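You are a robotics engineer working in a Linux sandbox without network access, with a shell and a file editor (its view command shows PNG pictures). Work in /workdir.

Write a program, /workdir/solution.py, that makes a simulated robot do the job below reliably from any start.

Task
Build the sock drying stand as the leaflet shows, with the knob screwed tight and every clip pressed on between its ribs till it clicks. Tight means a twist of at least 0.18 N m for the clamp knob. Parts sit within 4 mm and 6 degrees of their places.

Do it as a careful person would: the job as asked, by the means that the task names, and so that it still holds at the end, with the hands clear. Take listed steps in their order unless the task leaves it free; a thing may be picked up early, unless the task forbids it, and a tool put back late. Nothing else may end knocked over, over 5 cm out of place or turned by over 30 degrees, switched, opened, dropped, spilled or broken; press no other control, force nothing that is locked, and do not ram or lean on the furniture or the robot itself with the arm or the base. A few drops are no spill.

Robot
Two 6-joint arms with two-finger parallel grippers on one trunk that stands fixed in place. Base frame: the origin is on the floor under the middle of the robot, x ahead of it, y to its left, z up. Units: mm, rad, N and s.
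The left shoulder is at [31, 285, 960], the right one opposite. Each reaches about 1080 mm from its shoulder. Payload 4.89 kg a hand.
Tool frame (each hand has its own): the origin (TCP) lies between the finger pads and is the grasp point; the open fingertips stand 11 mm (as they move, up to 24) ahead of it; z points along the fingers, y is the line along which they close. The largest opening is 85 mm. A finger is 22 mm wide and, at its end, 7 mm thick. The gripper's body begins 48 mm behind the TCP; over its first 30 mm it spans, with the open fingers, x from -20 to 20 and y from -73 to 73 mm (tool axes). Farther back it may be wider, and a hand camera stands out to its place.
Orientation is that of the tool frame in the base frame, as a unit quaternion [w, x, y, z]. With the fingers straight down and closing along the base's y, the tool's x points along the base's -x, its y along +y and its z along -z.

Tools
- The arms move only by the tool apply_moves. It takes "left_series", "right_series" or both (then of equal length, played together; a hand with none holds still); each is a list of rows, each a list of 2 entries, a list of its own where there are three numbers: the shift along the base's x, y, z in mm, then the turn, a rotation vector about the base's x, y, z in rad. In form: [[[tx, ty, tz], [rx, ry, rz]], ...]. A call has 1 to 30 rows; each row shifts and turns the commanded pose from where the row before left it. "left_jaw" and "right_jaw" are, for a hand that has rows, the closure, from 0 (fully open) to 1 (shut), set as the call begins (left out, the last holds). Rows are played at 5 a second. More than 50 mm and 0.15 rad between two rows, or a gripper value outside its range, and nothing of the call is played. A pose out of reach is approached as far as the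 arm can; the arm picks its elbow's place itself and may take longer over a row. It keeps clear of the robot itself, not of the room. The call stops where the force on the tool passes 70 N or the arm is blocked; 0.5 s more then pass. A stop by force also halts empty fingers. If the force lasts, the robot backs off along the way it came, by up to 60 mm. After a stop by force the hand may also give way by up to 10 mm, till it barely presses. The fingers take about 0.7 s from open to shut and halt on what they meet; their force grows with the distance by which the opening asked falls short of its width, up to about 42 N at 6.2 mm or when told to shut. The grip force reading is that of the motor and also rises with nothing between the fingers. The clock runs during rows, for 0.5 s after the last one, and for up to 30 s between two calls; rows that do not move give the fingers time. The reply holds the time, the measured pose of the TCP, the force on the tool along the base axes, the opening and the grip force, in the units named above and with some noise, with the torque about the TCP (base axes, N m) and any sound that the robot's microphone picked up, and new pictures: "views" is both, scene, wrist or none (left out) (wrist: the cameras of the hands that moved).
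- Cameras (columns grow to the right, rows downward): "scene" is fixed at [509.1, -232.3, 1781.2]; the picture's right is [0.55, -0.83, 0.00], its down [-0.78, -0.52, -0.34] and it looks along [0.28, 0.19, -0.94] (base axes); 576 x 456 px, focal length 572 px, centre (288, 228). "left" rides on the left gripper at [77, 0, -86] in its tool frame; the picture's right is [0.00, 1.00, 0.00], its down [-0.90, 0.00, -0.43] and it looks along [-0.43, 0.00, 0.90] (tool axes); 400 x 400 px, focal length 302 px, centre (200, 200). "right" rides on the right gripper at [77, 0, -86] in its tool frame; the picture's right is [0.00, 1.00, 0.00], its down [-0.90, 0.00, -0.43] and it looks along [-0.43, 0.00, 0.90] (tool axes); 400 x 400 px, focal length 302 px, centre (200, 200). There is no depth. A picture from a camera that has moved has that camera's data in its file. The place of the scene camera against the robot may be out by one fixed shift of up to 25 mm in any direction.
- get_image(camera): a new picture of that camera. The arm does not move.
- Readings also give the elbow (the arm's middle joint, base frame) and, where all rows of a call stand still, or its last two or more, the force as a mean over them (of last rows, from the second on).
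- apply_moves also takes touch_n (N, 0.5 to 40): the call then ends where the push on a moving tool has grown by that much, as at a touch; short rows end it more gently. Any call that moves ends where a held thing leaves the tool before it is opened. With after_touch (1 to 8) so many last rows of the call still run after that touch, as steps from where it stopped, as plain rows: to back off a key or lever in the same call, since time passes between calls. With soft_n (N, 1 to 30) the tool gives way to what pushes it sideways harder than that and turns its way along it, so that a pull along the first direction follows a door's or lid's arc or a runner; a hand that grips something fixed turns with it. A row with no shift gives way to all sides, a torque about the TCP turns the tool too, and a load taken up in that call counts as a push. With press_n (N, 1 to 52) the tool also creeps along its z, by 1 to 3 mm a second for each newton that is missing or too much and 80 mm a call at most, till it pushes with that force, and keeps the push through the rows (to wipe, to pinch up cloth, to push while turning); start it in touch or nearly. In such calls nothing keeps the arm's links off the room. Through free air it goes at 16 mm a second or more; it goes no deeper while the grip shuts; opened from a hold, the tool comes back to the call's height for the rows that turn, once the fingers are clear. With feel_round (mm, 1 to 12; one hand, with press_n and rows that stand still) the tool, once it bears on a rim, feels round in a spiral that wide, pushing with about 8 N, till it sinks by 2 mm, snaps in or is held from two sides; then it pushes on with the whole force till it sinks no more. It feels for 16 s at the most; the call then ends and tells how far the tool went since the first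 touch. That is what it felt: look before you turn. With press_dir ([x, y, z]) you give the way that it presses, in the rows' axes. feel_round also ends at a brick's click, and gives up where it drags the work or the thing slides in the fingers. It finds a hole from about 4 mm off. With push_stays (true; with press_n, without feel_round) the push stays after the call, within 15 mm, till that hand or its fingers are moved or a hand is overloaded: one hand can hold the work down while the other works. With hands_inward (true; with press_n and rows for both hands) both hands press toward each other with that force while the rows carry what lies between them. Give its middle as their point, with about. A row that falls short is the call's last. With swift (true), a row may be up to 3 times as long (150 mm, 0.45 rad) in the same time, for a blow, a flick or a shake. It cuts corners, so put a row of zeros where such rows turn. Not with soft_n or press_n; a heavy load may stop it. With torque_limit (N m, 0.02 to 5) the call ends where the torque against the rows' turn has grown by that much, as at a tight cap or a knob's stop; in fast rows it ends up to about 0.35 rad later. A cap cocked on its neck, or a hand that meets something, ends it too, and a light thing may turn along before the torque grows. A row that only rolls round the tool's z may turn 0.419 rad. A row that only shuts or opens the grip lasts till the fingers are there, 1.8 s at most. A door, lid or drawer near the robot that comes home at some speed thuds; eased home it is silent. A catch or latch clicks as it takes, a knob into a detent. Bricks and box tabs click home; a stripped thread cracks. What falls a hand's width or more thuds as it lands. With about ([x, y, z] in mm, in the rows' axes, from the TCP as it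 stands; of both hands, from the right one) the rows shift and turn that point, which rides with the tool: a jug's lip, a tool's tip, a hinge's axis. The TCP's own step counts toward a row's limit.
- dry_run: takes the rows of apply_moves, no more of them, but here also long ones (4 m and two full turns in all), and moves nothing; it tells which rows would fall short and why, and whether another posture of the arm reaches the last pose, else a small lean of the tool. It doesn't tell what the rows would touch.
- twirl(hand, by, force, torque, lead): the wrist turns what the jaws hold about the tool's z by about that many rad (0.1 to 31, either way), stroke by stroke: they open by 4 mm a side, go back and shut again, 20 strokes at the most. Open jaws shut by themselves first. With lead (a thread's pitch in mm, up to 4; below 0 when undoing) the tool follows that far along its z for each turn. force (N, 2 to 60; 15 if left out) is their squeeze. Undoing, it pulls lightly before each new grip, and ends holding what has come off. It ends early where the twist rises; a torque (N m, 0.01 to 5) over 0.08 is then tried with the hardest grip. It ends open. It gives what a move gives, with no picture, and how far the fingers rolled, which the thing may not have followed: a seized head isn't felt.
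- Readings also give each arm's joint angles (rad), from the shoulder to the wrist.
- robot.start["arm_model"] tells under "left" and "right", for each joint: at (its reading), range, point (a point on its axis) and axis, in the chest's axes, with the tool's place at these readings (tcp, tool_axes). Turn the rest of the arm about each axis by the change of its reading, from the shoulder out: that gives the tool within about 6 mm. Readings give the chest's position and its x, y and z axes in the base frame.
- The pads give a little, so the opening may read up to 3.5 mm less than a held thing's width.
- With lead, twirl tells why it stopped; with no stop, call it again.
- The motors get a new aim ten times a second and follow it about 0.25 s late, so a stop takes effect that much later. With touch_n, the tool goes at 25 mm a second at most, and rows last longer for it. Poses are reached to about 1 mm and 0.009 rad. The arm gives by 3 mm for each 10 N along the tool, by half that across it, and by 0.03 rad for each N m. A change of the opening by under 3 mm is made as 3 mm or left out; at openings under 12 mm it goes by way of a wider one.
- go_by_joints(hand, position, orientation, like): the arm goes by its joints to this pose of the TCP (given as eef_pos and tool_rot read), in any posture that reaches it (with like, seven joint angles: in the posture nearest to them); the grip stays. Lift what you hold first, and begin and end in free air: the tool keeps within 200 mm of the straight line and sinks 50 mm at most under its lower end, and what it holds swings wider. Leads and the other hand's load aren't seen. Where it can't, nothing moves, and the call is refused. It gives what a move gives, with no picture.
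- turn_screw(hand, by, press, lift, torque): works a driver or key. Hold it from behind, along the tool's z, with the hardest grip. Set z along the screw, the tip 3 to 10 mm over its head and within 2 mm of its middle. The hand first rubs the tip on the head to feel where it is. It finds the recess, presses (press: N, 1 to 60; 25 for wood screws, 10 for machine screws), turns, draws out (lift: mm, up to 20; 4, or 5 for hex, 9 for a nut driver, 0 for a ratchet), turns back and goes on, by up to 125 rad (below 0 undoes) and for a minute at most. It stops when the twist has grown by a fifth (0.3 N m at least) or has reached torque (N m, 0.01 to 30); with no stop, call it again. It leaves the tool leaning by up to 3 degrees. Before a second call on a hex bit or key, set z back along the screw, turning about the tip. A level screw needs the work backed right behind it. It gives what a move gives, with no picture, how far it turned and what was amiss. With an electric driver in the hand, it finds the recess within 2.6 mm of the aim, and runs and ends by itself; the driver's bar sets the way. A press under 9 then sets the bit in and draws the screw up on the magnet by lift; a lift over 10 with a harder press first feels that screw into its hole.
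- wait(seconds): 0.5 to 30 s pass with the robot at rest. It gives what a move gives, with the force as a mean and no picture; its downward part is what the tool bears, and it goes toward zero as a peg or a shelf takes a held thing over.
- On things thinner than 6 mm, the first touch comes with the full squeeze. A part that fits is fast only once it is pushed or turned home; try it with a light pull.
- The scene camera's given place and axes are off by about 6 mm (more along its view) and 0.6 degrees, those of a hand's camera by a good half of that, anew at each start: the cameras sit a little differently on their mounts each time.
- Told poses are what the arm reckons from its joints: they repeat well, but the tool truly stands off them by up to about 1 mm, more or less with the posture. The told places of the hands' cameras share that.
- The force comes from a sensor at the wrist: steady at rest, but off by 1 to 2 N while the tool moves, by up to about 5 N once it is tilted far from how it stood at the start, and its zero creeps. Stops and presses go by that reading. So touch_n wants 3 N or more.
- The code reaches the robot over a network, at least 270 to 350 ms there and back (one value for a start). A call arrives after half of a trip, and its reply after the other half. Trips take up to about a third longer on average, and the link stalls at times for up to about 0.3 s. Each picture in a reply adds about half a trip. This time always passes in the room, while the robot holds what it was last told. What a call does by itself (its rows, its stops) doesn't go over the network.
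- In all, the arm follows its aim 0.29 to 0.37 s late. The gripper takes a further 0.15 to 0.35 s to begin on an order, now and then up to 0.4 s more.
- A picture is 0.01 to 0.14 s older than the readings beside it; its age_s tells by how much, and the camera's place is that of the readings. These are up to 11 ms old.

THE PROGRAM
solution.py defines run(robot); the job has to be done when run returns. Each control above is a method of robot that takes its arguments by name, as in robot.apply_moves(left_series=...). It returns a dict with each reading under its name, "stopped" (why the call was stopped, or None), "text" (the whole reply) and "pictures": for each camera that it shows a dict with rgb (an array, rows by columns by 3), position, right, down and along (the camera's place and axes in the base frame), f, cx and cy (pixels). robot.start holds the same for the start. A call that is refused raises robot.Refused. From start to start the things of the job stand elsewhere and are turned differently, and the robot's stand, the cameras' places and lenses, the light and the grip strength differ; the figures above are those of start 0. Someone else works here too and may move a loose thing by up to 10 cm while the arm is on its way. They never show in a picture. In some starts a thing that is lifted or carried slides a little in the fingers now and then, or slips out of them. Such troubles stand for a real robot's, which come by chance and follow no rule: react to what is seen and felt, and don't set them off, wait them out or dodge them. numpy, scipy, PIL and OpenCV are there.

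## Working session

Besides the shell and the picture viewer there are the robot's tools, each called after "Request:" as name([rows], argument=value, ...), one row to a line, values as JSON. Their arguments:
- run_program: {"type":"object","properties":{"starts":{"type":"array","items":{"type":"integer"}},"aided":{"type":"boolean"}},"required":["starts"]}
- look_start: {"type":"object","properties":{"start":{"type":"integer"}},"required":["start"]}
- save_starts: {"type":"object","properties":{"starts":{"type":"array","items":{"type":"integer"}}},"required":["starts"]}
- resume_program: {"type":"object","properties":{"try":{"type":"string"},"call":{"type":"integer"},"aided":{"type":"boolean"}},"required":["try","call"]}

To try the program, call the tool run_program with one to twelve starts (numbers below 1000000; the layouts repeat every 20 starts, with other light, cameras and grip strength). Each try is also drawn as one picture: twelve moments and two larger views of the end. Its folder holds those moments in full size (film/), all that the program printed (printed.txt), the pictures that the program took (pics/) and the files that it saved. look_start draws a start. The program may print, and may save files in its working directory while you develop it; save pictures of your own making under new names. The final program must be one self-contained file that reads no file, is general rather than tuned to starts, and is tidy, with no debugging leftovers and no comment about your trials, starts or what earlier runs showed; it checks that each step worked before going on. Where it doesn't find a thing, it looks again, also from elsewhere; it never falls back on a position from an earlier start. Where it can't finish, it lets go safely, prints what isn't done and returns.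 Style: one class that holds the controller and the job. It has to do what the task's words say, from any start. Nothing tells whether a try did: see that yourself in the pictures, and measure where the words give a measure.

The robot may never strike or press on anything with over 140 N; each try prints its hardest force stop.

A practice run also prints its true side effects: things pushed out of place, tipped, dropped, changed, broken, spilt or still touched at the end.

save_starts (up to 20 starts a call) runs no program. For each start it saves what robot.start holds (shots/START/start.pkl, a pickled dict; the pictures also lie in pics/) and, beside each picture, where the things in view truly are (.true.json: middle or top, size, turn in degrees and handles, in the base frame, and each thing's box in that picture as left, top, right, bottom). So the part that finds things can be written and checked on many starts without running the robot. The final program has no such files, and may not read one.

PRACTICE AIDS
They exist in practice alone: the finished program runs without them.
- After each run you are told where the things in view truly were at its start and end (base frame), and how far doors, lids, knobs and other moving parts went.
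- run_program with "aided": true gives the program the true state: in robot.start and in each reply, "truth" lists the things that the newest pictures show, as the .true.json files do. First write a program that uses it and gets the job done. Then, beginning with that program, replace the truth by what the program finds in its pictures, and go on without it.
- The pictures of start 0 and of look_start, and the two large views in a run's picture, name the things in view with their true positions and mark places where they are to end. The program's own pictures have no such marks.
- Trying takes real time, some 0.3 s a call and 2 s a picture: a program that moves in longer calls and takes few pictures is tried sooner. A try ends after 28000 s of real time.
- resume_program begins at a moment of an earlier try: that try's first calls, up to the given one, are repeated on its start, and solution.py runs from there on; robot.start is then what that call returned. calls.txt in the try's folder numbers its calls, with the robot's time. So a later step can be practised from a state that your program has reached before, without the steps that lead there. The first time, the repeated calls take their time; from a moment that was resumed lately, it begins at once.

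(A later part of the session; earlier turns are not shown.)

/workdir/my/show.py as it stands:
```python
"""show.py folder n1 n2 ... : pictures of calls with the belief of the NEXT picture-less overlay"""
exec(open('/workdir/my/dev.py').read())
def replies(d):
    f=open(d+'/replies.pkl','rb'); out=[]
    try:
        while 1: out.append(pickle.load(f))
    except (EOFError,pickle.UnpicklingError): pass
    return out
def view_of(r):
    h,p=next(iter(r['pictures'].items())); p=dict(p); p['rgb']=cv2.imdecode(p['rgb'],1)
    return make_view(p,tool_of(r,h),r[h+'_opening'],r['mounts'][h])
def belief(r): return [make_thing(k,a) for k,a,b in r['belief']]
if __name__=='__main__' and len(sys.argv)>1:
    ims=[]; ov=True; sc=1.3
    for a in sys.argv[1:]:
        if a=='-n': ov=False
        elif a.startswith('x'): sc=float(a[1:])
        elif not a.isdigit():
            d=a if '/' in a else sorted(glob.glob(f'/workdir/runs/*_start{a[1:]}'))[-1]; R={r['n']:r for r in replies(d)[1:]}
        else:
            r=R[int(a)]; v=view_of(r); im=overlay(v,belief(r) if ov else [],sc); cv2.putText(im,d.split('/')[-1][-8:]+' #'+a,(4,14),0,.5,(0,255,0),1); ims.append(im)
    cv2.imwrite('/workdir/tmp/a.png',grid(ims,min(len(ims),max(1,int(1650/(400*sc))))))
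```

```bash
cd /workdir && cat src/a_geom.py && sed -n 195,320p src/c_plan.py
```

```text
"""Builds the sock drying stand of the leaflet.

Foot, pole, hub, four arms, knob, blue clips on the inner slots, yellow clips on the outer ones.
Every thing is a model of convex solids that is fitted to the hand cameras' pictures.  A planner
chooses hands and grasps, with a set-down or a handover where one grasp will not do.
Lengths are in mm, angles in rad, and poses are 4 x 4 matrices in the base frame.
"""
import functools
import itertools
from types import SimpleNamespace as Record

import cv2
import numpy as np
from scipy.spatial import ConvexHull
from scipy.spatial.distance import cdist
from scipy.spatial.transform import Rotation

cv2.setNumThreads(1)

# ---------------------------------------------------------------------------- geometry

X, Y, Z = np.eye(3)
QUARTER = np.pi / 2
DEGREE = np.pi / 180
TABLE = 740.0
HANDS = ("left", "right")
norm, inverse = np.linalg.norm, np.linalg.inv


def turn(vector):
    return cv2.Rodrigues(np.array(vector, float))[0]


def turn_between(start, end):
    """The rotation vector, in base axes, that turns one pose into another."""
    return Rotation.from_matrix(end[:3, :3] @ start[:3, :3].T).as_rotvec()


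def pose(place=(0, 0, 0), rotation=(0, 0, 0)):
    """A pose from a place and a rotation vector or matrix."""
    result = np.eye(4)
    result[:3, :3] = rotation if np.ndim(rotation) == 2 else turn(rotation)
    result[:3, 3] = place
    return result


def shifted(start, shift):
    return pose(start[:3, 3] + shift, start[:3, :3])


def placed(at, points):
    return np.asarray(points, float) @ at[:3, :3].T + at[:3, 3]


def unit(vector):
    return vector / norm(vector, axis=-1, keepdims=True)


def heading_of(at):
    return np.arctan2(at[1, 0] - at[0, 1], at[0, 0] + at[1, 1])


def apart(a, b):
    """The level distance between points."""
    return norm((np.asarray(a) - b)[..., :2], axis=-1)


def tool_axes(pointing, closing):
    return np.column_stack([np.cross(closing, pointing), closing, pointing])


def box(xs, ys, zs):
    return np.array(list(itertools.product(xs, ys, zs)), float)


def square(half, zs):
    return box((-half, half), (-half, half), zs)


def drum(radius, zs, sides):
    angles = np.arange(sides) * 2 * np.pi / sides
    return np.array([(radius * np.cos(a), radius * np.sin(a), z) for z in zs for a in angles])


def slab(half, outline):
    """A solid of an outline in (y, z) that reaches equally far to both sides along x."""
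    return np.array([(x, y, z) for x in (-half, half) for y, z in outline], float)


def rectangle(x, y, half_x, half_y, z):
    return np.array([(x + a * half_x, y + b * half_y, z)
                     for a, b in ((1, 1), (-1, 1), (-1, -1), (1, -1))], float)


def make_shape(solids, rims=()):
    """A union of convex solids (colour, corners), with the rims (colour, loop, facing) of holes.

    Each edge keeps the two planes that meet in it and a point on its near side.  A rim's
    second plane faces no camera, so that it counts as an outline whenever its face is seen.
    """
    planes, edges = [], []
    for colour, corners in solids:
        faces = ConvexHull(corners).equations
        faces = faces[np.unique(faces.round(3) + 0.0, axis=0, return_index=True)[1]]
        planes.append(faces)
        touches = np.abs(corners @ faces[:, :3].T + faces[:, 3]) < 1e-2
        for i, j in zip(*np.nonzero(np.triu(touches.astype(int) @ touches.T > 1, 1))):
            first, second = faces[touches[i] & touches[j]][:2]
            edges.append((corners[i], corners[j], first, second, corners.mean(0), colour, False))
    for colour, loop, facing in rims:
        for a, b in zip(loop, np.roll(loop, -1, 0)):
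            edges.append((a, b, np.append(facing, -facing @ a), (0, 0, 0, -1),
                          a + b - loop.mean(0), colour, True))
    most = max(map(len, planes))
    corners = np.vstack([points for _, points in solids])
    middle = (corners.min(0) + corners.max(0)) / 2
    names = ("a", "b", "first", "second", "near", "colour", "rim")
    return Record(
        colours=np.array([colour for colour, _ in solids]), corners=corners,
        splits=np.cumsum([len(points) for _, points in solids])[:-1],
        planes=np.array([np.pad(faces, ((0, most - len(faces)), (0, 0)), "edge") for faces in planes]),
        edges=Record(**dict(zip(names, map(np.array, zip(*edges))))),
        middle=middle, half=corners.max(0) - middle, radius=norm(corners - middle, axis=1).max())


def distance_to(thing, points):
    """A lower bound of each point's distance from a thing, negative within it."""
    shape, local = thing.shape, placed(inverse(thing.pose), points)
    by_faces = (shape.planes[..., :3] @ local.T + shape.planes[..., 3:]).max(1).min(0)
    by_box = norm(np.maximum(np.abs(local - shape.middle) - shape.half, 0), axis=1)
    return np.where(by_box > 0, np.maximum(by_faces, by_box), by_faces)


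def middle_of(thing):
    return placed(thing.pose, thing.shape.middle)


# ---------------------------------------------------------------------------- the things

BATTEN_TOP = 24.0
DISC_TOP = 12.0


def clip_shape(colour):
    leg = ([(6.5, 34), (10.5, 34), (10.5, 48), (6.5, 48)],
           [(8.5, 0), (13.4, 0), (15.8, 23), (15.8, 29.76), (10.5, 34), (6.5, 34), (6.5, 30)],
           [(18.3, 0), (23, 0), (23, 24), (15.8, 29.76), (15.8, 23)])
    return make_shape([(colour, box((-8, 8), (-10.5, 10.5), (48, 53)))]
                      + [(colour, slab(8, [(side * y, z) for y, z in outline]))
                         for outline in leg for side in (1, -1)])


SHAPES = dict(
    foot=make_shape([("grey", np.vstack([drum(85, (0, 8.6), 64), drum(81, (DISC_TOP,), 64)])),
                     ("grey", square(16, (DISC_TOP, 44)))],
                    [("grey", rectangle(0, 0, 8.5, 8.5, 44), Z)]),
    pole=make_shape([("mirror", square(8, (0, 201))), ("steel", drum(4, (201, 231), 8)),
                     ("white", box((-8.1, -7.9), (-8, 8), (0, 201))),
                     ("teal", square(13, (32, 38))), ("teal", square(13, (172, 178)))]),
    hub=make_shape([("teal", square(29, (0, 24)))],
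                   [("teal", rectangle(*hole, z), facing) for z, facing in ((24, Z), (0, -Z))
                    for hole in ((0, 0, 8.5, 8.5), (20, 0, 4.5, 5.5), (-20, 0, 4.5, 5.5),
                                 (0, 20, 5.5, 4.5), (0, -20, 5.5, 4.5))]),
    arm=make_shape([("white", box((-6, 130), (-6, 6), (0, 14))),
                    ("white", np.vstack([box((-4, 4), (-5, 5), (0, -16)), box((-2.5, 2.5), (-3.5, 3.5), (-20,))]))]
                   + [("white", box((x - 1, x + 1), (-6, 6), (14, 17))) for x in (41.7, 62.2, 98, 118.3)]),
    knob=make_shape([("teal", drum(24.2, (0, 4), 24)), ("teal", drum(16.3, (4, 22), 24))]
                    + [("teal", box((-18, 18), (-1.8, 1.8), (4, 22)) @ turn(k * QUARTER / 2 * Z)) for k in range(4)],
                    [("teal", drum(4.25, (z,), 8), facing) for z, facing in ((22, Z), (0, -Z))]),
    blue=clip_shape("blue"),
    yellow=clip_shape("yellow"),
    batten=make_shape([("tan", box((-35, 35), (-90, 90), (0, BATTEN_TOP)))]),
    leaflet=make_shape([("white", np.vstack([box((0, 200), (-210, 210), (0,)), box((100,), (-210, 210), (266,))]))]))


def make_thing(kind, at):
    """A thing; once it is built into the stand, base is the part that bears it."""
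    return Record(kind=kind, shape=SHAPES[kind], pose=at, base=None)


def without(things, *unwanted):
    return [thing for thing in things if not any(thing is other for other in unwanted)]


def lying(kind, rotation):
    """The pose of a part that is so turned and lies on the table, its middle over the origin."""
    shape, at = SHAPES[kind], pose(rotation=rotation)
    x, y, _ = placed(at, shape.middle)
    return shifted(at, (-x, -y, TABLE - placed(at, shape.corners)[:, 2].min()))


def fingertip(opening):
    """How far the fingertips stand ahead of the TCP."""
    return np.sqrt(57.1 ** 2 - (opening / 2 - 4.9) ** 2) - 32.5


@functools.lru_cache(maxsize=None)
def gripper_shape(opening):
    """The fingers as they hide things from the hand's own camera."""
    inner, tip = opening / 2, fingertip(opening)
    outlines = ((11, [(inner, tip), (inner + 7.5, tip), (inner + 7.5, tip - 37.5), (inner, tip - 37.5)]),
                (9, [(inner + 7, tip - 2), (inner + 16, tip - 12), (inner + 18, tip - 37), (inner + 7, tip - 37)]),
                (15, [(inner + 1, tip - 36), (inner + 18, tip - 28), (inner + 33, tip - 50), (inner + 1, tip - 52)]),
                (21, [(inner + 1, tip - 42), (inner + 33, tip - 46), (74, -78), (60, -100), (5, -100), (5, -85)]))
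    return make_shape([("dark", slab(half, [(side * y, z) for y, z in outline]))
                       for half, outline in outlines for side in (1, -1)])

# ---------------------------------------------------------------------------- grasps and seats

TILTS = np.array([0, 15, -15, 30, -30, 45, -45, 60, -60]) * DEGREE
SLACK = 18.0               # how much wider than a part the fingers open


def hold(closing, width, bite, beyond, toward=-Z, angles=(0, 180), final=(-1, -1), camera=0 * X,
         limit=np.inf, cost=0.0):
    """One way to hold a part, in its own axes.

    The fingers close on that width with their tips so far beyond the bite point.  They point at
    one of the angles (degrees) from toward, and reach no farther that way than limit.  At the
    final angles, with the camera on that side, the hand can put the part into its seat.
    """
    return Record(**locals())


CLIP_HOLDS = [hold(Y, 21, (0, 0, 46), 9, angles=(0, 95), final=(0, 31), limit=-36),
              hold(X, 16, (0, 0, 40), 8, cost=1), hold(Z, 53, (0, 0, 26.5), 4, cost=3)]
HOLDS = dict(
    foot=[hold(axis, 32, (0, 0, 31), 10, limit=-15) for axis in (X, Y)],
    pole=[hold(axis, 16, (0, 0, z), 5, final=(40, 61), camera=-Z, cost=abs(z - 105) / 30)
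          for axis in (X, Y) for z in (105, 75, 135)],
    hub=[hold(axis, 58, (0, 0, 12), 5, final=(0, 31)) for axis in (X, Y)],
    arm=[hold(Y, 12, (28, 0, 7), 4.5, final=(0, 31), camera=-X, limit=-1.5, angles=(0, 70)),
         hold(Y, 12, (80, 0, 7), 4.5, cost=1), hold(Z, 14, (80, 0, 7), 5), hold(Z, 14, (22, 0, 7), 5, cost=1),
         hold(X, 8, (0, 0, -8), 4, toward=Z, angles=(40, 50), cost=3)],
    knob=[way for axis in drum(1, (0,), 16)[1:8:2] for way in (
        hold(axis, 34.5, (0, 0, 15), 8, angles=(0, 95), final=(0, 16), limit=-6.5),
        hold(axis, 48, (0, 0, 2), 6, toward=Z, angles=(0, 95), cost=2))],
    blue=CLIP_HOLDS, yellow=CLIP_HOLDS)


def grasps(kind, at, floor):
    """The grasps of a part in a pose that keep the fingers above a floor; their poses are in its axes."""
    up = at[2, :3]
    for way in HOLDS[kind]:
        if abs(way.closing @ up) > 0.3:
            continue
        down = unit((way.closing @ up) * way.closing - up)
        for tilt in TILTS:
            pointing = turn(tilt * way.closing) @ down
            angle = np.arccos(np.clip(pointing @ way.toward, -1, 1)) / DEGREE
            if not way.angles[0] <= angle <= way.angles[1]:
                continue
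            corners = way.bite + way.beyond * pointing + np.outer((11, -11), np.cross(way.closing, pointing))
            corners -= way.toward * max(0, (corners @ way.toward).max() - way.limit)
            corners -= down * max(0, floor + 2.5 - placed(at, corners)[:, 2].min())
            for side in (1, -1):
                axes = tool_axes(pointing, side * way.closing)
                yield Record(pose=pose(corners.mean(0) - fingertip(way.width) * pointing, axes), width=way.width,
                             final=way.final[0] <= angle <= way.final[1] and axes[:, 0] @ way.camera >= 0,
                             cost=way.cost + 2 * tilt ** 2)


def hooks(part, base):
    """Ways to set the shut fingers behind a part and draw it along, best towards an arm's base.

    Each has the points of the part that will go with the fingers.
    """
    points = placed(part.pose, part_points(part.kind))
    low = points[:, 2].min() + 6.5
    for swing, tilt, share in itertools.product((0, 0.5, -0.5, 1, -1, 1.6, -1.6), (0, 0.5, 0.78), (0.5, 0.13, 0.87)):
        pull = turn(swing * Z) @ unit((base - middle_of(part)) * (1, 1, 0))
        side = np.cross(pull, Z)
        across = points @ side - np.interp(share, (0, 1), ((points @ side).min(), (points @ side).max()))
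        near = np.abs(across) < 16
        behind = (points @ pull - np.tan(tilt) * np.maximum(points[:, 2] - low, 0))[near].min() - 3.5 - 11 * np.cos(tilt)
        tip = behind * pull + (points[0] @ side - across[0]) * side + (low + 11 * np.sin(tilt)) * Z
        pointing = -np.cos(tilt) * Z - np.sin(tilt) * pull
        for closing in (side, -side):
            tool = pose(tip - fingertip(0) * pointing, tool_axes(pointing, closing))
            yield Record(pose=inverse(part.pose) @ tool, pull=pull, points=points if share == 0.5 else points[near],
                         cost=2 * abs(swing) + tilt + 2 * abs(share - 0.5))


def hands_fit(first, second):
    """Whether two open hands can be at these grasps of one part at the same time."""
    a, b = (hand_spheres(round(grasp.width + SLACK)) for grasp in (first, second))
    return (cdist(placed(first.pose, a[:, :3]), placed(second.pose, b[:, :3])) - a[:, 3:] - b[:, 3]).min() > 2


def seat(base, places, turns, entry, rise, aside=0.0):
    """Where a kind goes on the part that bears it, and in how many turns about its own z.

    It may first touch at entry above its seat.  The hand stops to look at rise above it, and so far
    aside that the held part does not hide the other.
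    """
    return Record(base=base, entry=entry, rise=rise, aside=aside,
                  poses=[place @ pose(rotation=2 * np.pi * k / turns * Z) for place in places for k in range(turns)])


THREAD, PITCH = 7.5, 1.25      # how far the knob goes down the stud once the threads meet, and how far a turn
SEATS = dict(
    pole=seat("foot", [pose((0, 0, 12))], 4, 32, 52),
    hub=seat("pole", [pose((0, 0, 178))], 4, 53, 71, 28),
    arm=seat("hub", [pose(rotation=k * QUARTER * Z) @ pose((20, 0, 24)) for k in range(4)], 1, 20, 50, 8),
    knob=seat("pole", [pose((0, 0, 216 + THREAD))], 4, 7.5, 27, 15),
    blue=seat("arm", [pose((52, 0, -34))], 2, 51, 69),
    yellow=seat("arm", [pose((108, 0, -34))], 2, 51, 69))
COUNTS = dict(foot=1, batten=1, hub=1, pole=1, knob=1, arm=4, blue=4, yellow=4)

# The rests in which a part may be set down, each with the number of regrasps that it then still needs.
SET_DOWN = {kind: list(zip(ranks, RESTS[kind])) for kind, ranks in dict(
    pole=(0,), hub=(0, 1), knob=(0, 2, 1), arm=(1, 1, 0), blue=(0, 1), yellow=(0, 1)).items()}
SITE_HEADING = -13 * DEGREE    # the stand's arms then lie aslant to the reach of both hands

# The height at which a part pivots in its seat, and the play that it has there.
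PLAY = dict(pole=(16, (0.7, 0.7, 1e-3, 0.02, 0.02, 0.03)), hub=(12, (0.3, 0.3, 1e-3, 0.03, 0.03, 0.02)),
            arm=(0, (0.2, 0.2, 1e-3, 1e-3, 0.04, 0.03)))


def seat_pose(kind, base, place):
    """The upright pose over which a part goes down into a seat of a base that may lean."""
    at, entry = base.pose @ place, SEATS[kind].entry
    return pose(placed(at, entry * Z) - entry * Z, heading_of(at) * Z)


def finished_stand(at):
    """The parts of the whole stand, with its foot in this pose."""
    things = [make_thing("foot", at)]
    for kind, where in SEATS.items():
        places = {tuple(place[:3, 3].round()): place for place in where.poses}.values()
        things += [make_thing(kind, base.pose @ place) for base in things if base.kind == where.base for place in places]
    return things
```

```bash
cd /workdir && cat my/mock.py my/footer.py my/all.sh my/sub.py
```

```text
"""Offline kinematic stand-in for the simulator: python3 my/mock.py layout[:seed] ... (env P=trouble rate)"""
import os, sys
exec(open('/workdir/my/dev.py').read())
exec(open('/workdir/my/footer.py').read())
RGB = dict(grey=(100, 104, 108), tan=(205, 178, 130), teal=(85, 195, 195), white=(240, 240, 240), blue=(95, 150, 230),
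           yellow=(225, 195, 60), dark=(35, 35, 37), mirror=(130, 115, 100), steel=(160, 160, 165))
FACES = {}
def faces_of(shape):
    if id(shape) not in FACES:
        out = []
        for pts, col in zip(np.split(shape.corners, shape.splits), shape.colours):
            eq = ConvexHull(pts).equations; eq = eq[np.unique(eq.round(3) + 0.0, axis=0, return_index=True)[1]]
            for e in eq: out.append((pts[np.abs(pts @ e[:3] + e[3]) < 1e-2], e, col, 1))
        E = shape.edges; idx = np.nonzero(E.rim)[0]; loop = []
        for i in idx:
            loop.append(E.a[i])
            if np.allclose(E.b[i], loop[0]):
                e = E.first[i].copy(); e[3] -= .05; out.append((np.array(loop) + .05 * e[:3], e, E.colour[i], .3)); loop = []
        FACES[id(shape)] = out, shape
    return FACES[id(shape)][0]
def render(eye, axes, things):
    N = 800; v = Record(eye=eye, axes=axes, focal=603.2, centre=np.array([399.5, 399.5]))
    img = np.empty((N, N, 3), np.uint8); img[:] = (159, 136, 116); zb = np.zeros((N, N), np.float32)
    for t in things:
        e0 = placed(inverse(t.pose), eye)
        for pts, e, col, k in faces_of(t.shape):
            d = e[:3] @ e0 + e[3]
            if d <= 0: continue
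            w = placed(t.pose, pts)
            if ((w - eye) @ axes[2]).max() < 6: continue
            px = np.clip(project(v, w), -4000, 4000); lo = np.maximum(px.min(0).astype(int) - 1, 0); hi = np.minimum(px.max(0).astype(int) + 2, N)
            if (hi <= lo).any(): continue
            m = np.zeros((hi[1] - lo[1], hi[0] - lo[0]), np.uint8)
            hull = cv2.convexHull(((px - lo) * 16).round().astype(np.int32)); cv2.fillConvexPoly(m, hull, 1, shift=4)
            n = t.pose[:3, :3] @ e[:3]; nc = axes @ n
            iz = -(nc[0] * (np.arange(lo[0], hi[0], dtype=np.float32) - 399.5)[None] / 603.2 + nc[1] * (np.arange(lo[1], hi[1], dtype=np.float32) - 399.5)[:, None] / 603.2 + nc[2]) / d
            roi = np.s_[lo[1]:hi[1], lo[0]:hi[0]]; m = (m > 0) & (iz > zb[roi]); zb[roi][m] = iz[m]
            if col == 'white' and t.shape is SHAPES['pole'] and n[2] < .8: col = 'mirror'
            img[roi][m] = np.array(RGB[col]) * k * (.78 + .2 * n[2] + .08 * n[0] + .04 * n[1])
    img = cv2.resize(img, (400, 400), interpolation=cv2.INTER_AREA)
    return np.clip(cv2.GaussianBlur(img, (0, 0), .6) + NOISE, 0, 255).astype(np.uint8)
NOISE = np.random.default_rng(0).normal(0, 2, (400, 400, 3))
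NAMES = dict(foot='stand foot', pole='square pole', hub='arm hub', arm='stand arm', knob='clamp knob', blue='blue sock clip', yellow='yellow sock clip')
class Mock:
    class Refused(Exception): pass
    def __init__(s, layout, seed, p):
        s.rng = np.random.default_rng(seed + 1000 * layout); s.p = p
        st = pickle.load(open(f'/workdir/shots/{layout}/start.pkl', 'rb')); s.start = st
        s.things = [make_thing(k, at.copy()) for k, at in LAY[layout]]
        s.arms = [make_arm(st, h) for h in HANDS]; s.t = 0; s.events = []; s.screw = 0
        for a in s.arms:
            a.tool = tool_of(st, a.name); a.opening = 85.; a.mount = s.rng.normal(0, 2, 3); a.joints = solve(a, a.tool)
            a.limits = np.delete(st['arm_model'][a.name]['range'], 2, 0)
    def ev(s, m): s.events.append(f'{s.t:.0f}s {m}'); log('    ** mock:', m)
    def group(s, b): return [b] + [p for t in s.things if t.base is b for p in s.group(t)]
    def scatter(s, part, centre, radius, rests=None):
        for k in range(300):
            at = part.pose
            if rests:
                ways = RESTS[part.kind]; w = np.array([1 if x.usual else .15 for x in ways]); at = pose(rotation=s.rng.uniform(0, 7) * Z) @ ways[s.rng.choice(len(ways), p=w / w.sum())].poses[0]
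            else:
                at = shifted(at, (0, 0, TABLE - placed(at, part.shape.corners)[:, 2].min())) if part.kind != 'arm' or at[2, 2] < .995 else pose(rotation=heading_of(at) * Z) @ RESTS['arm'][2].poses[0]
            a = s.rng.uniform(0, 7); r = radius * s.rng.uniform(.5, 1) + k / 3
            at = shifted(at, (centre + r * np.array([np.cos(a), np.sin(a), 0]) - placed(at, part.shape.middle)) * (1, 1, 0))
            pts = placed(at, part_points(part.kind))
            if pts[:, 0].min() > 620 and min(apart(pts.mean(0), x.base) for x in s.arms) < 1040 and min(distance_to(t, pts).min() for t in without(s.things, part)) > 4: part.pose = at; return
    def seat_for(s, part, at, tol):
        if part.kind not in SEATS: return None
        W = SEATS[part.kind]
        for b in s.things:
            if b.kind == W.base and (b.base or b.kind == 'foot'):
                for pl in W.poses:
                    g = b.pose @ pl; rel = inverse(g) @ at
                    if part.kind == 'hub' and rel[2, 2] < -.9: continue
                    ang = norm(turn_between(np.eye(4), rel)[:2]) if part.kind == 'knob' else norm(turn_between(np.eye(4), rel))
                    if apart(rel[:3, 3], 0) < tol and ang < .08 and -12 < rel[2, 3] < W.entry + 10: return b, g, rel
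    def hits(s, a, tool, joints):
        o = without(s.arms, a)[0]; sp = body(a, joints, a.opening); nh = len(hand_spheres(85))
        for t in s.things:
            if t is not a.part and clearance(sp, [t], None, 0)[0] < -1.5: return f'hand-{t.kind}'
        if clearance(sp * (1, 1, 1, .9), [])[0] < -.5: return 'hand-table'
        if clearance(sp, [], body(o, o.joints, o.opening)[0])[0] < -2: return 'hand-hand'
        if a.part and a.part is not o.part:
            at = tool @ a.rel; pts = placed(at, part_points(a.part.kind)); S = s.seat_for(a.part, at, 1.2)
            if pts[:, 2].min() < TABLE - 1: return 'part-table'
            if S: return 'seated' if S[2][2, 3] < (-THREAD if s.screw else 0) - .5 else None
            for t in s.things:
                if t is not a.part and distance_to(t, pts).min() < -1: return f'{a.part.kind}-{t.kind}'
    def jaw(s, a, want):
        s.t += .7 * abs(want - a.opening) / 85 + .3
        if want > a.opening:
            part, a.part, a.opening = a.part, None, want
            if part and not any(x.part is part for x in s.arms) and not part.base:
                S = s.seat_for(part, part.pose, 1.5)
                if S and (part.kind not in ('blue', 'yellow') or a.clicked): part.base, part.pose = S[0], S[1]
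                elif min(placed(part.pose, part.shape.corners)[:, 2]) > TABLE + 4: s.ev('DROP ' + part.kind); s.scatter(part, middle_of(part), 40, True)
            return
        if a.part: return
        for op in np.arange(a.opening, want, -.5):
            tip = fingertip(op); pad = box((-10, -5, 0, 5, 10), (op / 2,), tip - np.array([1, 4, 9, 15, 25, 35]))
            for t in s.things:
                if norm(middle_of(t) - a.tool[:3, 3]) > t.shape.radius + 60: continue
                d = [distance_to(t, placed(a.tool, pad * (1, k, 1))).min() for k in (1, -1)]
                if d[0] + d[1] < .2 and max(d) < 6:
                    if t.kind == 'arm' and not t.base:
                        y = a.tool[:3, 1]; ax = max([k * t.pose[:3, i] for i in range(3) for k in (1, -1)], key=lambda v: v @ y); c = placed(a.tool, (tip - 5) * Z)
                        if ax @ y < .995: t.pose = pose(c, np.cross(ax, y)) @ pose(-c) @ t.pose; break
                    if not t.base and t.kind != 'foot' and not any(x.part is t for x in s.arms): t.pose = shifted(t.pose, a.tool[:3, 1] * (d[0] - d[1]) / 2)
                    a.part, a.rel, a.opening = t, inverse(a.tool) @ t.pose, op - .5 if t.kind != 'knob' or op > 44 else 34
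                    a.slip = s.t + s.rng.uniform(1.5, 8) if s.rng.random() < s.p and not t.base and t.kind != 'foot' else 1e9
                    return
        a.opening = want
    def apply_moves(s, views='none', touch_n=None, press_n=None, feel_round=None, press_dir=None, torque_limit=None, **k):
        a = s.arms['right_series' in k]; rows = np.array(k[a.name + '_series'], float); stopped = None; text = ''; s.t += .85
        if not 1 <= len(rows) <= 30 or norm(rows[:, 0], axis=1).max() > 50: raise s.Refused('rows')
        if a.name + '_jaw' in k: s.jaw(a, 85 * (1 - k[a.name + '_jaw']))
        if not a.part and len(rows) > 4 and not touch_n and s.rng.random() < s.p / 2:
            end = a.tool[:3, 3] + rows[:, 0].sum(0); c = [t for t in s.things if t.kind in SEATS and not t.base and norm(middle_of(t) - end) < 130 and not any(x.part is t for x in s.arms)]
            if c: t = min(c, key=lambda t: norm(middle_of(t) - end)); s.scatter(t, middle_of(t), 100); s.ev('moved ' + t.kind)
        cmd = a.tool
        for sh, ro in rows:
            roll = norm(np.cross(ro, cmd[:3, 2])) < .003
            if norm(ro) > (.419 if roll else .15): raise s.Refused('turn')
            n = 1 + int(norm(sh) / (1 if touch_n else 12))
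            for _ in range(n):
                cmd = pose(cmd[:3, 3] + sh / n, turn(ro / n) @ cmd[:3, :3]); j = solve(a, cmd); s.t += max(.2, norm(sh) / 25 if touch_n else 0) / n
                if np.isnan(j[0]): s.ev('out of reach'); continue
                h = s.hits(a, cmd, j) if not (a.part and a.part.base) else None
                if h and a.opening < 1 and h[5:] in SEATS:
                    tip = placed(cmd, 22 * Z); t = min([t for t in s.things if t.kind == h[5:]], key=lambda t: distance_to(t, [tip])[0])
                    if not t.base:
                        d = sh / n * (1, 1, 0) * 1.2; r = (tip - middle_of(t)) * (1, 1, 0); c2 = (t.shape.radius * .55) ** 2; w = np.cross(r, d) / (c2 + r @ r); m = middle_of(t)
                        t.pose = pose(m + d - np.cross(w, r), w) @ pose(-m) @ t.pose; h = None
                if h and not s.hits(a, a.tool, a.joints):
                    if not touch_n or h.startswith('hand'): s.ev('HIT ' + h)
                    stopped = 'force ' + h; break
                a.tool, a.joints = cmd, j
                if a.part and a.part.base:
                    s.screw += -ro[2] / n; a.part.pose = a.part.base.pose @ pose((223.5 - s.screw * .197) * Z, -s.screw * Z)
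                    if s.screw > 38 and ro[2] < -1e-3: s.screw = 38; stopped = 'torque'; a.part.pose = a.part.base.pose @ pose(216 * Z); break
                elif a.part:
                    a.part.pose = a.tool @ a.rel
                    if a.part.kind == 'foot': a.part.pose = pose(a.part.pose[:3, 3] * (1, 1, 0) + TABLE * Z, heading_of(a.part.pose) * Z)
                    if s.t > a.slip and not any(x.part is a.part for x in without(s.arms, a)):
                        if s.rng.random() < .5:
                            a.rel = pose((s.rng.normal(0, 2), 0, s.rng.normal(0, 2)), s.rng.normal(0, .06) * Y) @ a.rel; a.slip = 1e9; s.ev('slid')
                        else:
                            s.ev('slip ' + a.part.kind); s.scatter(a.part, middle_of(a.part), 40, True); a.part = None; a.opening = 0; stopped = 'the held thing left the tool'; break
            if stopped: break
        if press_n and a.part:
            S = s.seat_for(a.part, a.part.pose, 4 if feel_round else 1.2); s.t += 9 if feel_round else 1
            if feel_round: s.ev('feel')
            if S:
                a.tool = shifted(a.tool, S[1][:3, 3] - a.part.pose[:3, 3]); a.joints = solve(a, a.tool); a.part.pose = a.tool @ a.rel
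                a.clicked = a.part.kind in ('blue', 'yellow'); text = 'heard: snap' * a.clicked
        r = dict(time_s=s.t, stopped=stopped, text=text, pictures={})
        for x in s.arms:
            q = Rotation.from_matrix(x.tool[:3, :3]).as_quat(); n = x.name
            r.update({n + '_eef_pos': x.tool[:3, 3].round(1).tolist(), n + '_tool_rot': [q[3], *q[:3]], n + '_joint angles': np.insert(x.joints, 2, 0).tolist(), n + '_opening': round(x.opening, 1),
                      n + '_contact_force': [0, 0, 0], n + '_wrist_torque': [0, 0, .3 * (stopped == 'torque')], n + '_grasp_force': 0})
        if views == 'wrist':
            axes = np.array([[0, 1, 0], [-.9028, 0, -.43], [-.43, 0, .9028]]) @ a.tool[:3, :3].T; eye = placed(a.tool, (77, 0, -86)); s.t += .2
            rgb = render(eye + a.tool[:3, :3] @ a.mount, axes, s.things + [Record(shape=gripper_shape(round(x.opening)), pose=x.tool) for x in s.arms])
            r['pictures'][a.name] = dict(rgb=rgb, position=eye, right=axes[0], down=axes[1], along=axes[2], f=301.6, cx=200, cy=200)
            r['truth'] = [dict(name=NAMES[t.kind], centre=(middle_of(t) if t.kind != 'arm' else placed(t.pose, (62, 0, -1.5))).round(1), yaw=round(describe(t)[0]), tilt=round(describe(t)[1])) for t in s.things if t.kind in NAMES]
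        return r
LAY = pickle.load(open('/workdir/my/layouts.pkl', 'rb'))
mount_error = lambda v, me=mount_error: (next(a.mount for a in M.arms if norm(a.tool[:3, 3] - v.gripper.pose[:3, 3]) == min(norm(b.tool[:3, 3] - v.gripper.pose[:3, 3]) for b in M.arms)) if 0 else M.arms[int(v.gripper.pose[1, 3] < 0)].mount + M.rng.normal(0, .2, 3), .9)
if __name__ == '__main__':
    for arg in sys.argv[1:]:
        lay, seed = (list(map(int, arg.split(':'))) + [0])[:2]
        d = f'/workdir/tmp/m{lay}_{seed}'; os.makedirs(d, exist_ok=True)
        M = Mock(lay, seed, float(os.environ.get('P', 0))); t0 = time.time()
        job, said = run(M, d)
        n = sum(bool(t.base) for t in M.things)
        builtins.print(f'== {arg}: built {n}/15 screw {M.screw:.0f} sim {M.t:.0f}s wall {time.time()-t0:.0f}s', '; '.join(M.events)[:400], '\n     ', ' '.join(said[:-1]).replace('Setback: ', '')[:600], flush=True)


# ============================== development logger (not part of the final program)
import builtins, pickle, time, traceback, sys
import os
_LOG = None
TMAX = 1500
def log(*a):
    builtins.print(*a, file=_LOG, flush=True)
def _pz(at):
    return f"{at[:3,3].round(1).tolist()} hd{np.degrees(heading_of(at)):.1f} up{at[2,:3].round(2).tolist()}"
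class _Wrap:
    def __init__(s, robot):
        s.r, s.start, s.Refused, s.n, s.replies, s.t = robot, robot.start, robot.Refused, 0, [], 0
        s.cpu = time.process_time(); s.pics = 0; s.truth = None
    def __getattr__(s, name):
        def call(**k):
            cpu = time.process_time() - s.cpu
            if s.t > TMAX or os.path.exists('/workdir/STOP'): raise TimeoutError('dev stop')
            r = getattr(s.r, name)(**k); s.n += 1
            h = 'left' if 'left_series' in k else 'right'
            opts = {a: (round(b, 2) if isinstance(b, float) else b) for a, b in k.items() if 'series' not in a and b != 'none'}
            extra = [l for l in r['text'].split('\n') if l and not l.startswith(('left_', 'right_', 'chest', 'time_s', 'stopped'))]
            log(f"    #{s.n} t{r['time_s']:.1f} cpu{cpu:.1f} {h[0]} n{len(k.get(h+'_series',()))} {opts} p{r[h+'_eef_pos']} F{r[h+'_contact_force']} Tz{r[h+'_wrist_torque'][2]} o{r[h+'_opening']} g{r[h+'_grasp_force']} {(r['stopped'] or '')[:90]} {' | '.join(e[:160] for e in extra)}")
            s.t = r['time_s']
            keep = dict(r); keep['args'] = k; keep['n'] = s.n
            keep['pictures'] = {c: {**p, 'rgb': cv2.imencode('.png', np.asarray(p['rgb'], np.uint8))[1]} for c, p in (r.get('pictures') or {}).items()}
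            if r.get('pictures'):
                s.truth = r.get('truth')
                keep['belief'] = [(t.kind, t.pose.copy(), bool(t.base)) for t in s.job.things]
                keep['mounts'] = {a.name: a.mount for a in s.job.arms}
            pickle.dump(keep, s.file); s.file.flush()
            s.cpu = time.process_time()
            return r
        return call
    def versus(s, thing):
        T = s.truth
        T = T['things'] if isinstance(T, dict) else T
        name = dict(hub='hub', arm='stand arm').get(thing.kind, thing.kind)
        mid = middle_of(thing) if thing.kind != 'arm' else placed(thing.pose, (62, 0, -1.5))
        c = [t for t in T or [] if name in t['name']]
        if not c: return ''
        t = min(c, key=lambda t: norm(mid - t['centre']))
        return f"err{(mid - t['centre']).round(1).tolist()} yaw{np.degrees(np.arctan2(thing.pose[1,0], thing.pose[0,0])):.0f}/{t['yaw']} tilt{np.degrees(np.arccos(np.clip(thing.pose[2,2],-1,1))):.0f}/{t['tilt']}"
def _fmt(x):
    if isinstance(x, Record):
        if hasattr(x, 'kind'): return f"{x.kind}@{x.pose[:3,3].round().tolist()}"
        if hasattr(x, 'share'): return f"fit(n{x.count} s{x.share:.2f} w{x.weakest:.2f})"
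        if hasattr(x, 'mirror'): return x.name
        if hasattr(x, 'hook'): return f"{_fmt(x.part)} {x.arm.name} dir{(x.part.pose@x.hook.pose)[:3,2].round(2).tolist()} shift{x.shift.round().tolist()} n{len(x.hook.points)}"
        if hasattr(x, 'meeting'):
            tool = x.part.pose @ x.grasp.pose
            return (f"plan({_fmt(x.part)} up{x.part.pose[2,:3].round(1).tolist()} {x.arm.name} w{x.grasp.width} dir{tool[:3,2].round(2).tolist()} cost{x.cost:.1f}"
                    + (f" HANDOVER@{x.meeting[:3,3].round().tolist()}" if x.meeting is not None else '')
                    + (f" seat@{x.seat.pose[:3,3].round().tolist()})" if x.seat else f" SETDOWN@{_pz(x.spot)})"))
        return '.'
    if isinstance(x, np.ndarray): return _pz(x) if x.shape == (4, 4) else str(x.round().tolist())
    return str(x)[:40]
def _trace(name, before=True):
    inner = getattr(StandBuilder, name)
    def outer(self, *a, **k):
        if before: log(f"{name} {' '.join(_fmt(x) for x in a if not isinstance(x,(list,tuple)))}")
        r = inner(self, *a, **k)
        if not before:
            th = [x.part if hasattr(x, 'mirror') else x for x in a if isinstance(x, Record) and (hasattr(x, 'kind') or getattr(x, 'part', None))]
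            log(f"  {name} {' '.join(_fmt(x) for x in th)} -> {_fmt(r)} {self.robot.versus(th[0]) if th else ''}")
        return r
    setattr(StandBuilder, name, outer)
for _n in 'survey search carry_out hand_over set_down seat_part slide_foot tighten inspect put_away let_go take rake'.split():
    _trace(_n)
for _n in 'refit see_held shows_seated restore push_home'.split():
    _trace(_n, False)
_fit = fit
def run(robot, folder='.'):
    global _LOG, print
    _LOG = open(folder + '/log.txt', 'w')
    w = _Wrap(robot); w.file = open(folder + '/replies.pkl', 'wb')
    pickle.dump({k: v for k, v in robot.start.items() if k != 'pictures'}, w.file)
    said = []
    def print(*a):
        log('!!', *a); said.append(f"{w.t:.0f}s " + ' '.join(map(str, a)))
    w.job = job = StandBuilder(w)
    try:
        job.build()
    except Exception:
        log(traceback.format_exc()); said.append('CRASH ' + traceback.format_exc()[-300:])
    log('END', w.t, 'site', job.site is not None and _pz(job.site))
    for t in job.things: log('  ', t.kind, _pz(t.pose), bool(t.base))
    builtins.print(f"{len(said)-1} setbacks;", said[-1], 'calls', w.n, 'cpu', round(time.process_time()))
    return job, said
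#!/bin/bash
# all.sh layouts... : two mock processes
export OPENBLAS_NUM_THREADS=1; cd /workdir
printf '%s\n' "$@" | xargs -P2 -n1 python3 my/mock.py 2>&1 | grep -v 'setbacks;\|^ *$' | cut -c1-${W:-420}
def sub(f,a,b,n=1):
    s=open(f).read(); assert s.count(a)>=1,(f,a); assert n==0 or s.count(a)==n,(s.count(a),a); open(f,'w').write(s.replace(a,b))
A,B,C,D=['/workdir/src/'+x for x in('a_geom.py','b_vision.py','c_plan.py','d_job.py')]
F,M='/workdir/my/footer.py','/workdir/my/mock.py'
```

```bash
cd /workdir && cat my/heldscore.py | cut -c1-260 && sed -n 1,194p src/c_plan.py
```

```text
exec(open('/workdir/my/show.py').read().split("if __name__")[0])
C=[c for c in pickle.load(open('tmp/held.pkl','rb')) if (c['start'],c['r']['n']) not in (('117',181),('117',189),('116',200))]
def mid(k,at): return placed(at,SHAPES[k].middle if k!='arm' else (62,0,-1.5))
TR=[pose((x,0,z)) for x,z in ((0,6),(5,4),(-5,4),(7,0),(-7,0))]
def work(c):
    v=view_of(c['r']); part=make_thing(c['kind'],c['pose']); tool=c['tool']; op=[c['r'][k] for k in c['r'] if k.endswith('opening')][0]
    pads=tool@pose((fingertip(op)-8)*Z); others=[v.gripper]+[make_thing(k,a) for k,a in c['others']]
    R=dict(none=Record(motion=np.eye(4),share=1,weakest=1,count=1),firm=fit(v,[part],others,AS_GRASPED,pads),
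      stiff=fit(v,[part],others,(.5,.3,.3,.003,.005,.003),pads,(4,2.5,2)),
      slid=best_fit(v,[part],others,(5,.3,5,.003,.15,.003),pads,SLIDES),
      slid2=best_fit(v,[part],others,(2,.3,2,.003,.02,.003),pads,TR))
    out={}
    for k,r in R.items():
        at=r.motion@c['pose']
        out[k]=((c['t']['centre']-mid(c['kind'],at))@tool[:3,:3],c['t']['tilt']-np.degrees(np.arccos(np.clip(at[2,2],-1,1))),r.share,r.weakest,norm(mid(c['kind'],at)-mid(c['kind'],c['pose'])),r.count)
    return out
with multiprocessing.Pool(2) as p: O=p.map(work,C)
pickle.dump((C,O),open('tmp/heldO.pkl','wb'))


# ---------------------------------------------------------------------------- the robot's arms

UPPER_ARM, FOREARM, SIDESTEP, WRIST, HAND = 425.0, 392.0, 134.0, 100.0, 242.0
SPARE = np.array([0.1, 0.1, 0.28, 0.15, 0.1, 0.15])      # joint travel that a plan leaves for corrections
STRETCHED = SPARE * (1, 1, 0.25, 1, 1, 1)                # the same for a part that lies far off
ROW_SHIFT, ROW_TURN, ROW_ROLL, MOST_ROWS = 46.0, 0.138, 0.4, 30
FREE = 12.0                # clearance of fast moves
CRUISE = TABLE + 55        # no loose part stands higher than this


def make_arm(start, hand):
    """An arm's data.  The left arm is worked out as the mirror image of the right one."""
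    model = start["arm_model"][hand]
    limits = np.delete(model["range"], 2, 0) + (0.04, -0.04)
    limits[4] = 0.25, 2.8
    return Record(name=hand, base=np.add(start["chest position"], model["point"][0]), limits=limits,
                  mirror=np.array([1, -1 if hand == "left" else 1, 1]), mount=0 * X, part=None, clicked=False)


def dot(a, b):
    return (a * b).sum(-1)


def swung(angle, first, second):
    """The directions at these angles from a first axis towards a second one."""
    return np.cos(angle)[..., None] * first + np.sin(angle)[..., None] * second


def solve(arm, tools, spare=0.0):
    """The joint angles for tool poses, with the elbow up; nan where a pose is out of range."""
    tools = np.asarray(tools)
    across, pointing = tools[..., :3, 0] * arm.mirror, tools[..., :3, 2] * arm.mirror
    wrist = (tools[..., :3, 3] - arm.base) * arm.mirror - HAND * pointing
    with np.errstate(invalid="ignore"):
        heading = np.arctan2(wrist[..., 1], wrist[..., 0]) - np.arcsin(SIDESTEP / apart(wrist, 0))
        out, side = swung(heading, X, Y), swung(heading, Y, -X)
        pitch = np.arctan2(-dot(pointing, out), -pointing[..., 2])
        axis = swung(pitch, out, -Z)
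        far, high = dot(wrist - WRIST * axis, out), (wrist - WRIST * axis)[..., 2]
        elbow = np.arccos((far ** 2 + high ** 2 - UPPER_ARM ** 2 - FOREARM ** 2) / (2 * UPPER_ARM * FOREARM))
        shoulder = np.arctan2(far, high) - np.arctan2(FOREARM * np.sin(elbow), UPPER_ARM + FOREARM * np.cos(elbow))
        roll = np.arctan2(dot(np.cross(across, axis), pointing), -dot(across, axis))
        joints = np.stack([heading, shoulder, elbow, shoulder + elbow - pitch,
                           np.arccos(dot(pointing, side)), roll], -1)
        within = ((joints > arm.limits[:, 0] + spare) & (joints < arm.limits[:, 1] - spare)).all(-1)
    return np.where(within[..., None], joints, np.nan)


def forward(arm, joints):
    """The tool poses for rows of joint angles, and spheres (x, y, z, radius) that cover the links."""
    heading, shoulder, elbow, wrist, bend, roll = np.atleast_2d(joints).T
    out, side, pitch = swung(heading, X, Y), swung(heading, Y, -X), shoulder + elbow - wrist
    upper, fore = UPPER_ARM * swung(shoulder, Z, out), FOREARM * swung(shoulder + elbow, Z, out)
    axis, pointing = swung(pitch, out, -Z), swung(bend, side, swung(pitch, -Z, -out))
    across = swung(roll, -axis, np.cross(axis, pointing)) * arm.mirror
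    knuckle = upper + fore + SIDESTEP * side
    tools = np.tile(np.eye(4), (len(heading), 1, 1))
    tools[:, :3] = np.stack([across, np.cross(pointing * arm.mirror, across), pointing * arm.mirror,
                             arm.base + (knuckle + WRIST * axis + HAND * pointing) * arm.mirror], -1)
    links = ([(k * upper + 138 * side, 70) for k in (0.5, 0.75, 1)]
             + [(upper + k * fore + 7 * side, 62 - 12 * k) for k in np.linspace(0, 1, 9)]
             + [(knuckle - k * side, 52) for k in (160, 90, 45)] + [(knuckle + k * axis, 52) for k in (-30, 10, 55)])
    return tools, np.stack([np.column_stack([arm.base + centre * arm.mirror, np.full(len(centre), radius)])
                            for centre, radius in links], 1)


@functools.lru_cache(maxsize=None)
def hand_spheres(opening):
    """Spheres that cover the gripper, its camera and the last joint, in tool axes."""
    inner, tip = opening / 2, fingertip(opening)
    half = ([(x, inner + 3.75, tip - z, 3.75) for x in (-7, 0, 7) for z in (3.75, 12, 22, 32)]
            + [(x, inner + 10, tip - z, 8) for x in (-4, 4) for z in (16, 28)]
            + [(0, inner + 19, tip - 44, 17), (0, 25, -68, 23), (0, 53, -68, 24), (0, 38, -95, 32)])
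    return np.array(half + [(x, -y, z, radius) for x, y, z, radius in half]
                    + [(0, 0, -70, 23), (66, 0, -100, 33), (86, 0, -103, 33)]
                    + [(0, 0, -z, 49) for z in (105, 140, 175, 210, 245, 275)])


@functools.lru_cache(maxsize=None)
def part_points(kind):
    """Points all along a part's edges."""
    edges = SHAPES[kind].edges
    points = np.vstack([np.linspace(a, b, 2 + int(norm(b - a) / 10)) for a, b in zip(edges.a, edges.b)])
    return points[np.unique(np.round(points / 7) + 0.0, axis=0, return_index=True)[1]]


def body(arm, joints, opening, load=None):
    """For each row of joint angles, the spheres of the whole arm and of a load (kind, pose in the tool).

    With several openings, the fingers are covered at each of them.
    """
    tools, links = forward(arm, joints)
    own = np.vstack([hand_spheres(round(each)) for each in np.atleast_1d(opening)])
    if load:
        own = np.vstack([own, np.pad(placed(load[1], part_points(load[0])), ((0, 0), (0, 1)))])
    centres = own[:, :3] @ tools[:, :3, :3].transpose(0, 2, 1) + tools[:, None, :3, 3]
    return np.hstack([np.dstack([centres, np.tile(own[:, 3], (len(tools), 1))]), links])


def clearance(spheres, things, other=None, floor=TABLE):
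    """For each row of spheres, its least gap to a floor, to things and to the other arm's spheres."""
    centres, radii = spheres[..., :3], spheres[..., 3]
    gaps = centres[..., 2] - radii - floor
    for thing in things:
        way = centres - middle_of(thing)
        near = dot(way, way) < (radii + thing.shape.radius + 2 * FREE) ** 2
        if near.any():
            gaps[near] = np.minimum(gaps[near], distance_to(thing, centres[near]) - radii[near])
    if other is not None:
        ways = cdist(centres.reshape(-1, 3), other[:, :3]) - other[:, 3]
        gaps = np.minimum(gaps, ways.min(1).reshape(gaps.shape) - radii)
    return gaps.min(1)


def rows_needed(tools):
    """For each step between these poses, the share of a row that it takes."""
    tools = np.asarray(tools)
    cosines = ((tools[1:, :3, :3] * tools[:-1, :3, :3]).sum((1, 2)) - 1) / 2
    return np.maximum(norm(np.diff(tools[:, :3, 3], axis=0), axis=1) / ROW_SHIFT,
                      np.arccos(np.clip(cosines, -1, 1)) / ROW_TURN)


def straight(start, end, step=ROW_SHIFT):
    """The poses, one a row, along a straight way."""
    shift, rotation = end[:3, 3] - start[:3, 3], turn_between(start, end)
    count = int(max(norm(shift) / step, norm(rotation) / ROW_TURN)) + 1
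    return [pose(start[:3, 3] + k / count * shift, turn(k / count * rotation) @ start[:3, :3])
            for k in range(1, count + 1)]


def joint_way(arm, start, end, per_row=1):
    """The joint angles, so many a row, of an even move of all joints."""
    rows = int(10 * rows_needed(forward(arm, np.linspace(start, end, 11))[0]).max()) + 1
    return np.linspace(start, end, per_row * rows + 1)[1:]


def route(arm, start, end, things, other, opening, load=None):
    """The tool poses, one a row, of a free way between two postures, or None."""
    def gaps(joints):
        spheres = body(arm, joints, opening, load)
        return np.array([clearance(spheres, [], None, CRUISE).min(), clearance(spheres, things, other).min()])

    def detours(joints):
        tool = forward(arm, joints)[0][0]
        inward = unit((arm.base - tool[:3, 3]) * (1, 1, 0))
        shifts = (0 * X, 50 * inward, 130 * inward, -150 * arm.mirror[1] * Y, -300 * arm.mirror[1] * Y)
        tools = [shifted(tool, up * Z + shift) for up in (25, 70, 130, 200, 280) for shift in shifts]
        if load:    # what slips out of the hand is to fall on the table
            tools = [via for via in tools if via[0, 3] > min(tool[0, 3] - 10, 680)]
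        return [joints] + [via for via in solve(arm, tools, SPARE) if not np.isnan(via[0])]

    postures = detours(start)
    count = len(postures)
    postures += detours(end)
    places = forward(arm, postures)[0][:, :3, 3]
    least = {0: np.minimum(FREE, gaps(start)) - 2, count: np.minimum(FREE, gaps(end)) - 2}

    @functools.lru_cache(maxsize=None)
    def free(a, b):
        needed = np.minimum(least.get(a, FREE), least.get(b, FREE))
        return a == b or (gaps(joint_way(arm, postures[a], postures[b], 3)) > needed).all()

    ways = [(0, a, b, count) for a in range(count) for b in range(count, len(postures))]
    for way in sorted(ways, key=lambda way: norm(np.diff(places[list(way)], axis=0), axis=1).sum()):
        if free(*way[:2]) and free(*way[2:]) and free(*way[1:3]):
            legs = [joint_way(arm, postures[a], postures[b]) for a, b in zip(way, way[1:]) if a != b]
            return list(forward(arm, np.vstack(legs))[0])
    return None


def way_out(arm, tool, direction, least, things, opening, load=None, other=None, spare=STRETCHED):
    """The nearest pose in free air, least or more along a straight line that the hand can follow."""
    for lengths in np.arange(0, 324, 12).reshape(3, -1):
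        tools = np.array([shifted(tool, length * direction) for length in lengths])
        joints = solve(arm, tools, spare)
        reached = np.isnan(joints[:, 0]).cumsum() == 0
        if not reached[0]:
            return None
        spheres = body(arm, joints[reached], opening, load)
        gaps = clearance(spheres, things, other)
        if lengths[0] == 0:
            needed = min(1, gaps[0] - 1) if load else 1    # a load starts out in touch with what bears it
        for at, length, gap, low in zip(tools, lengths, gaps, clearance(spheres, [], None, CRUISE)):
            if gap < needed:
                return None
            if length >= least and min(gap, low) > FREE and (
                    load or clearance(body(arm, solve(arm, at), 10), things)[0] > FREE / 2):
                return at
        if not reached[-1]:
            return None
    return None
```

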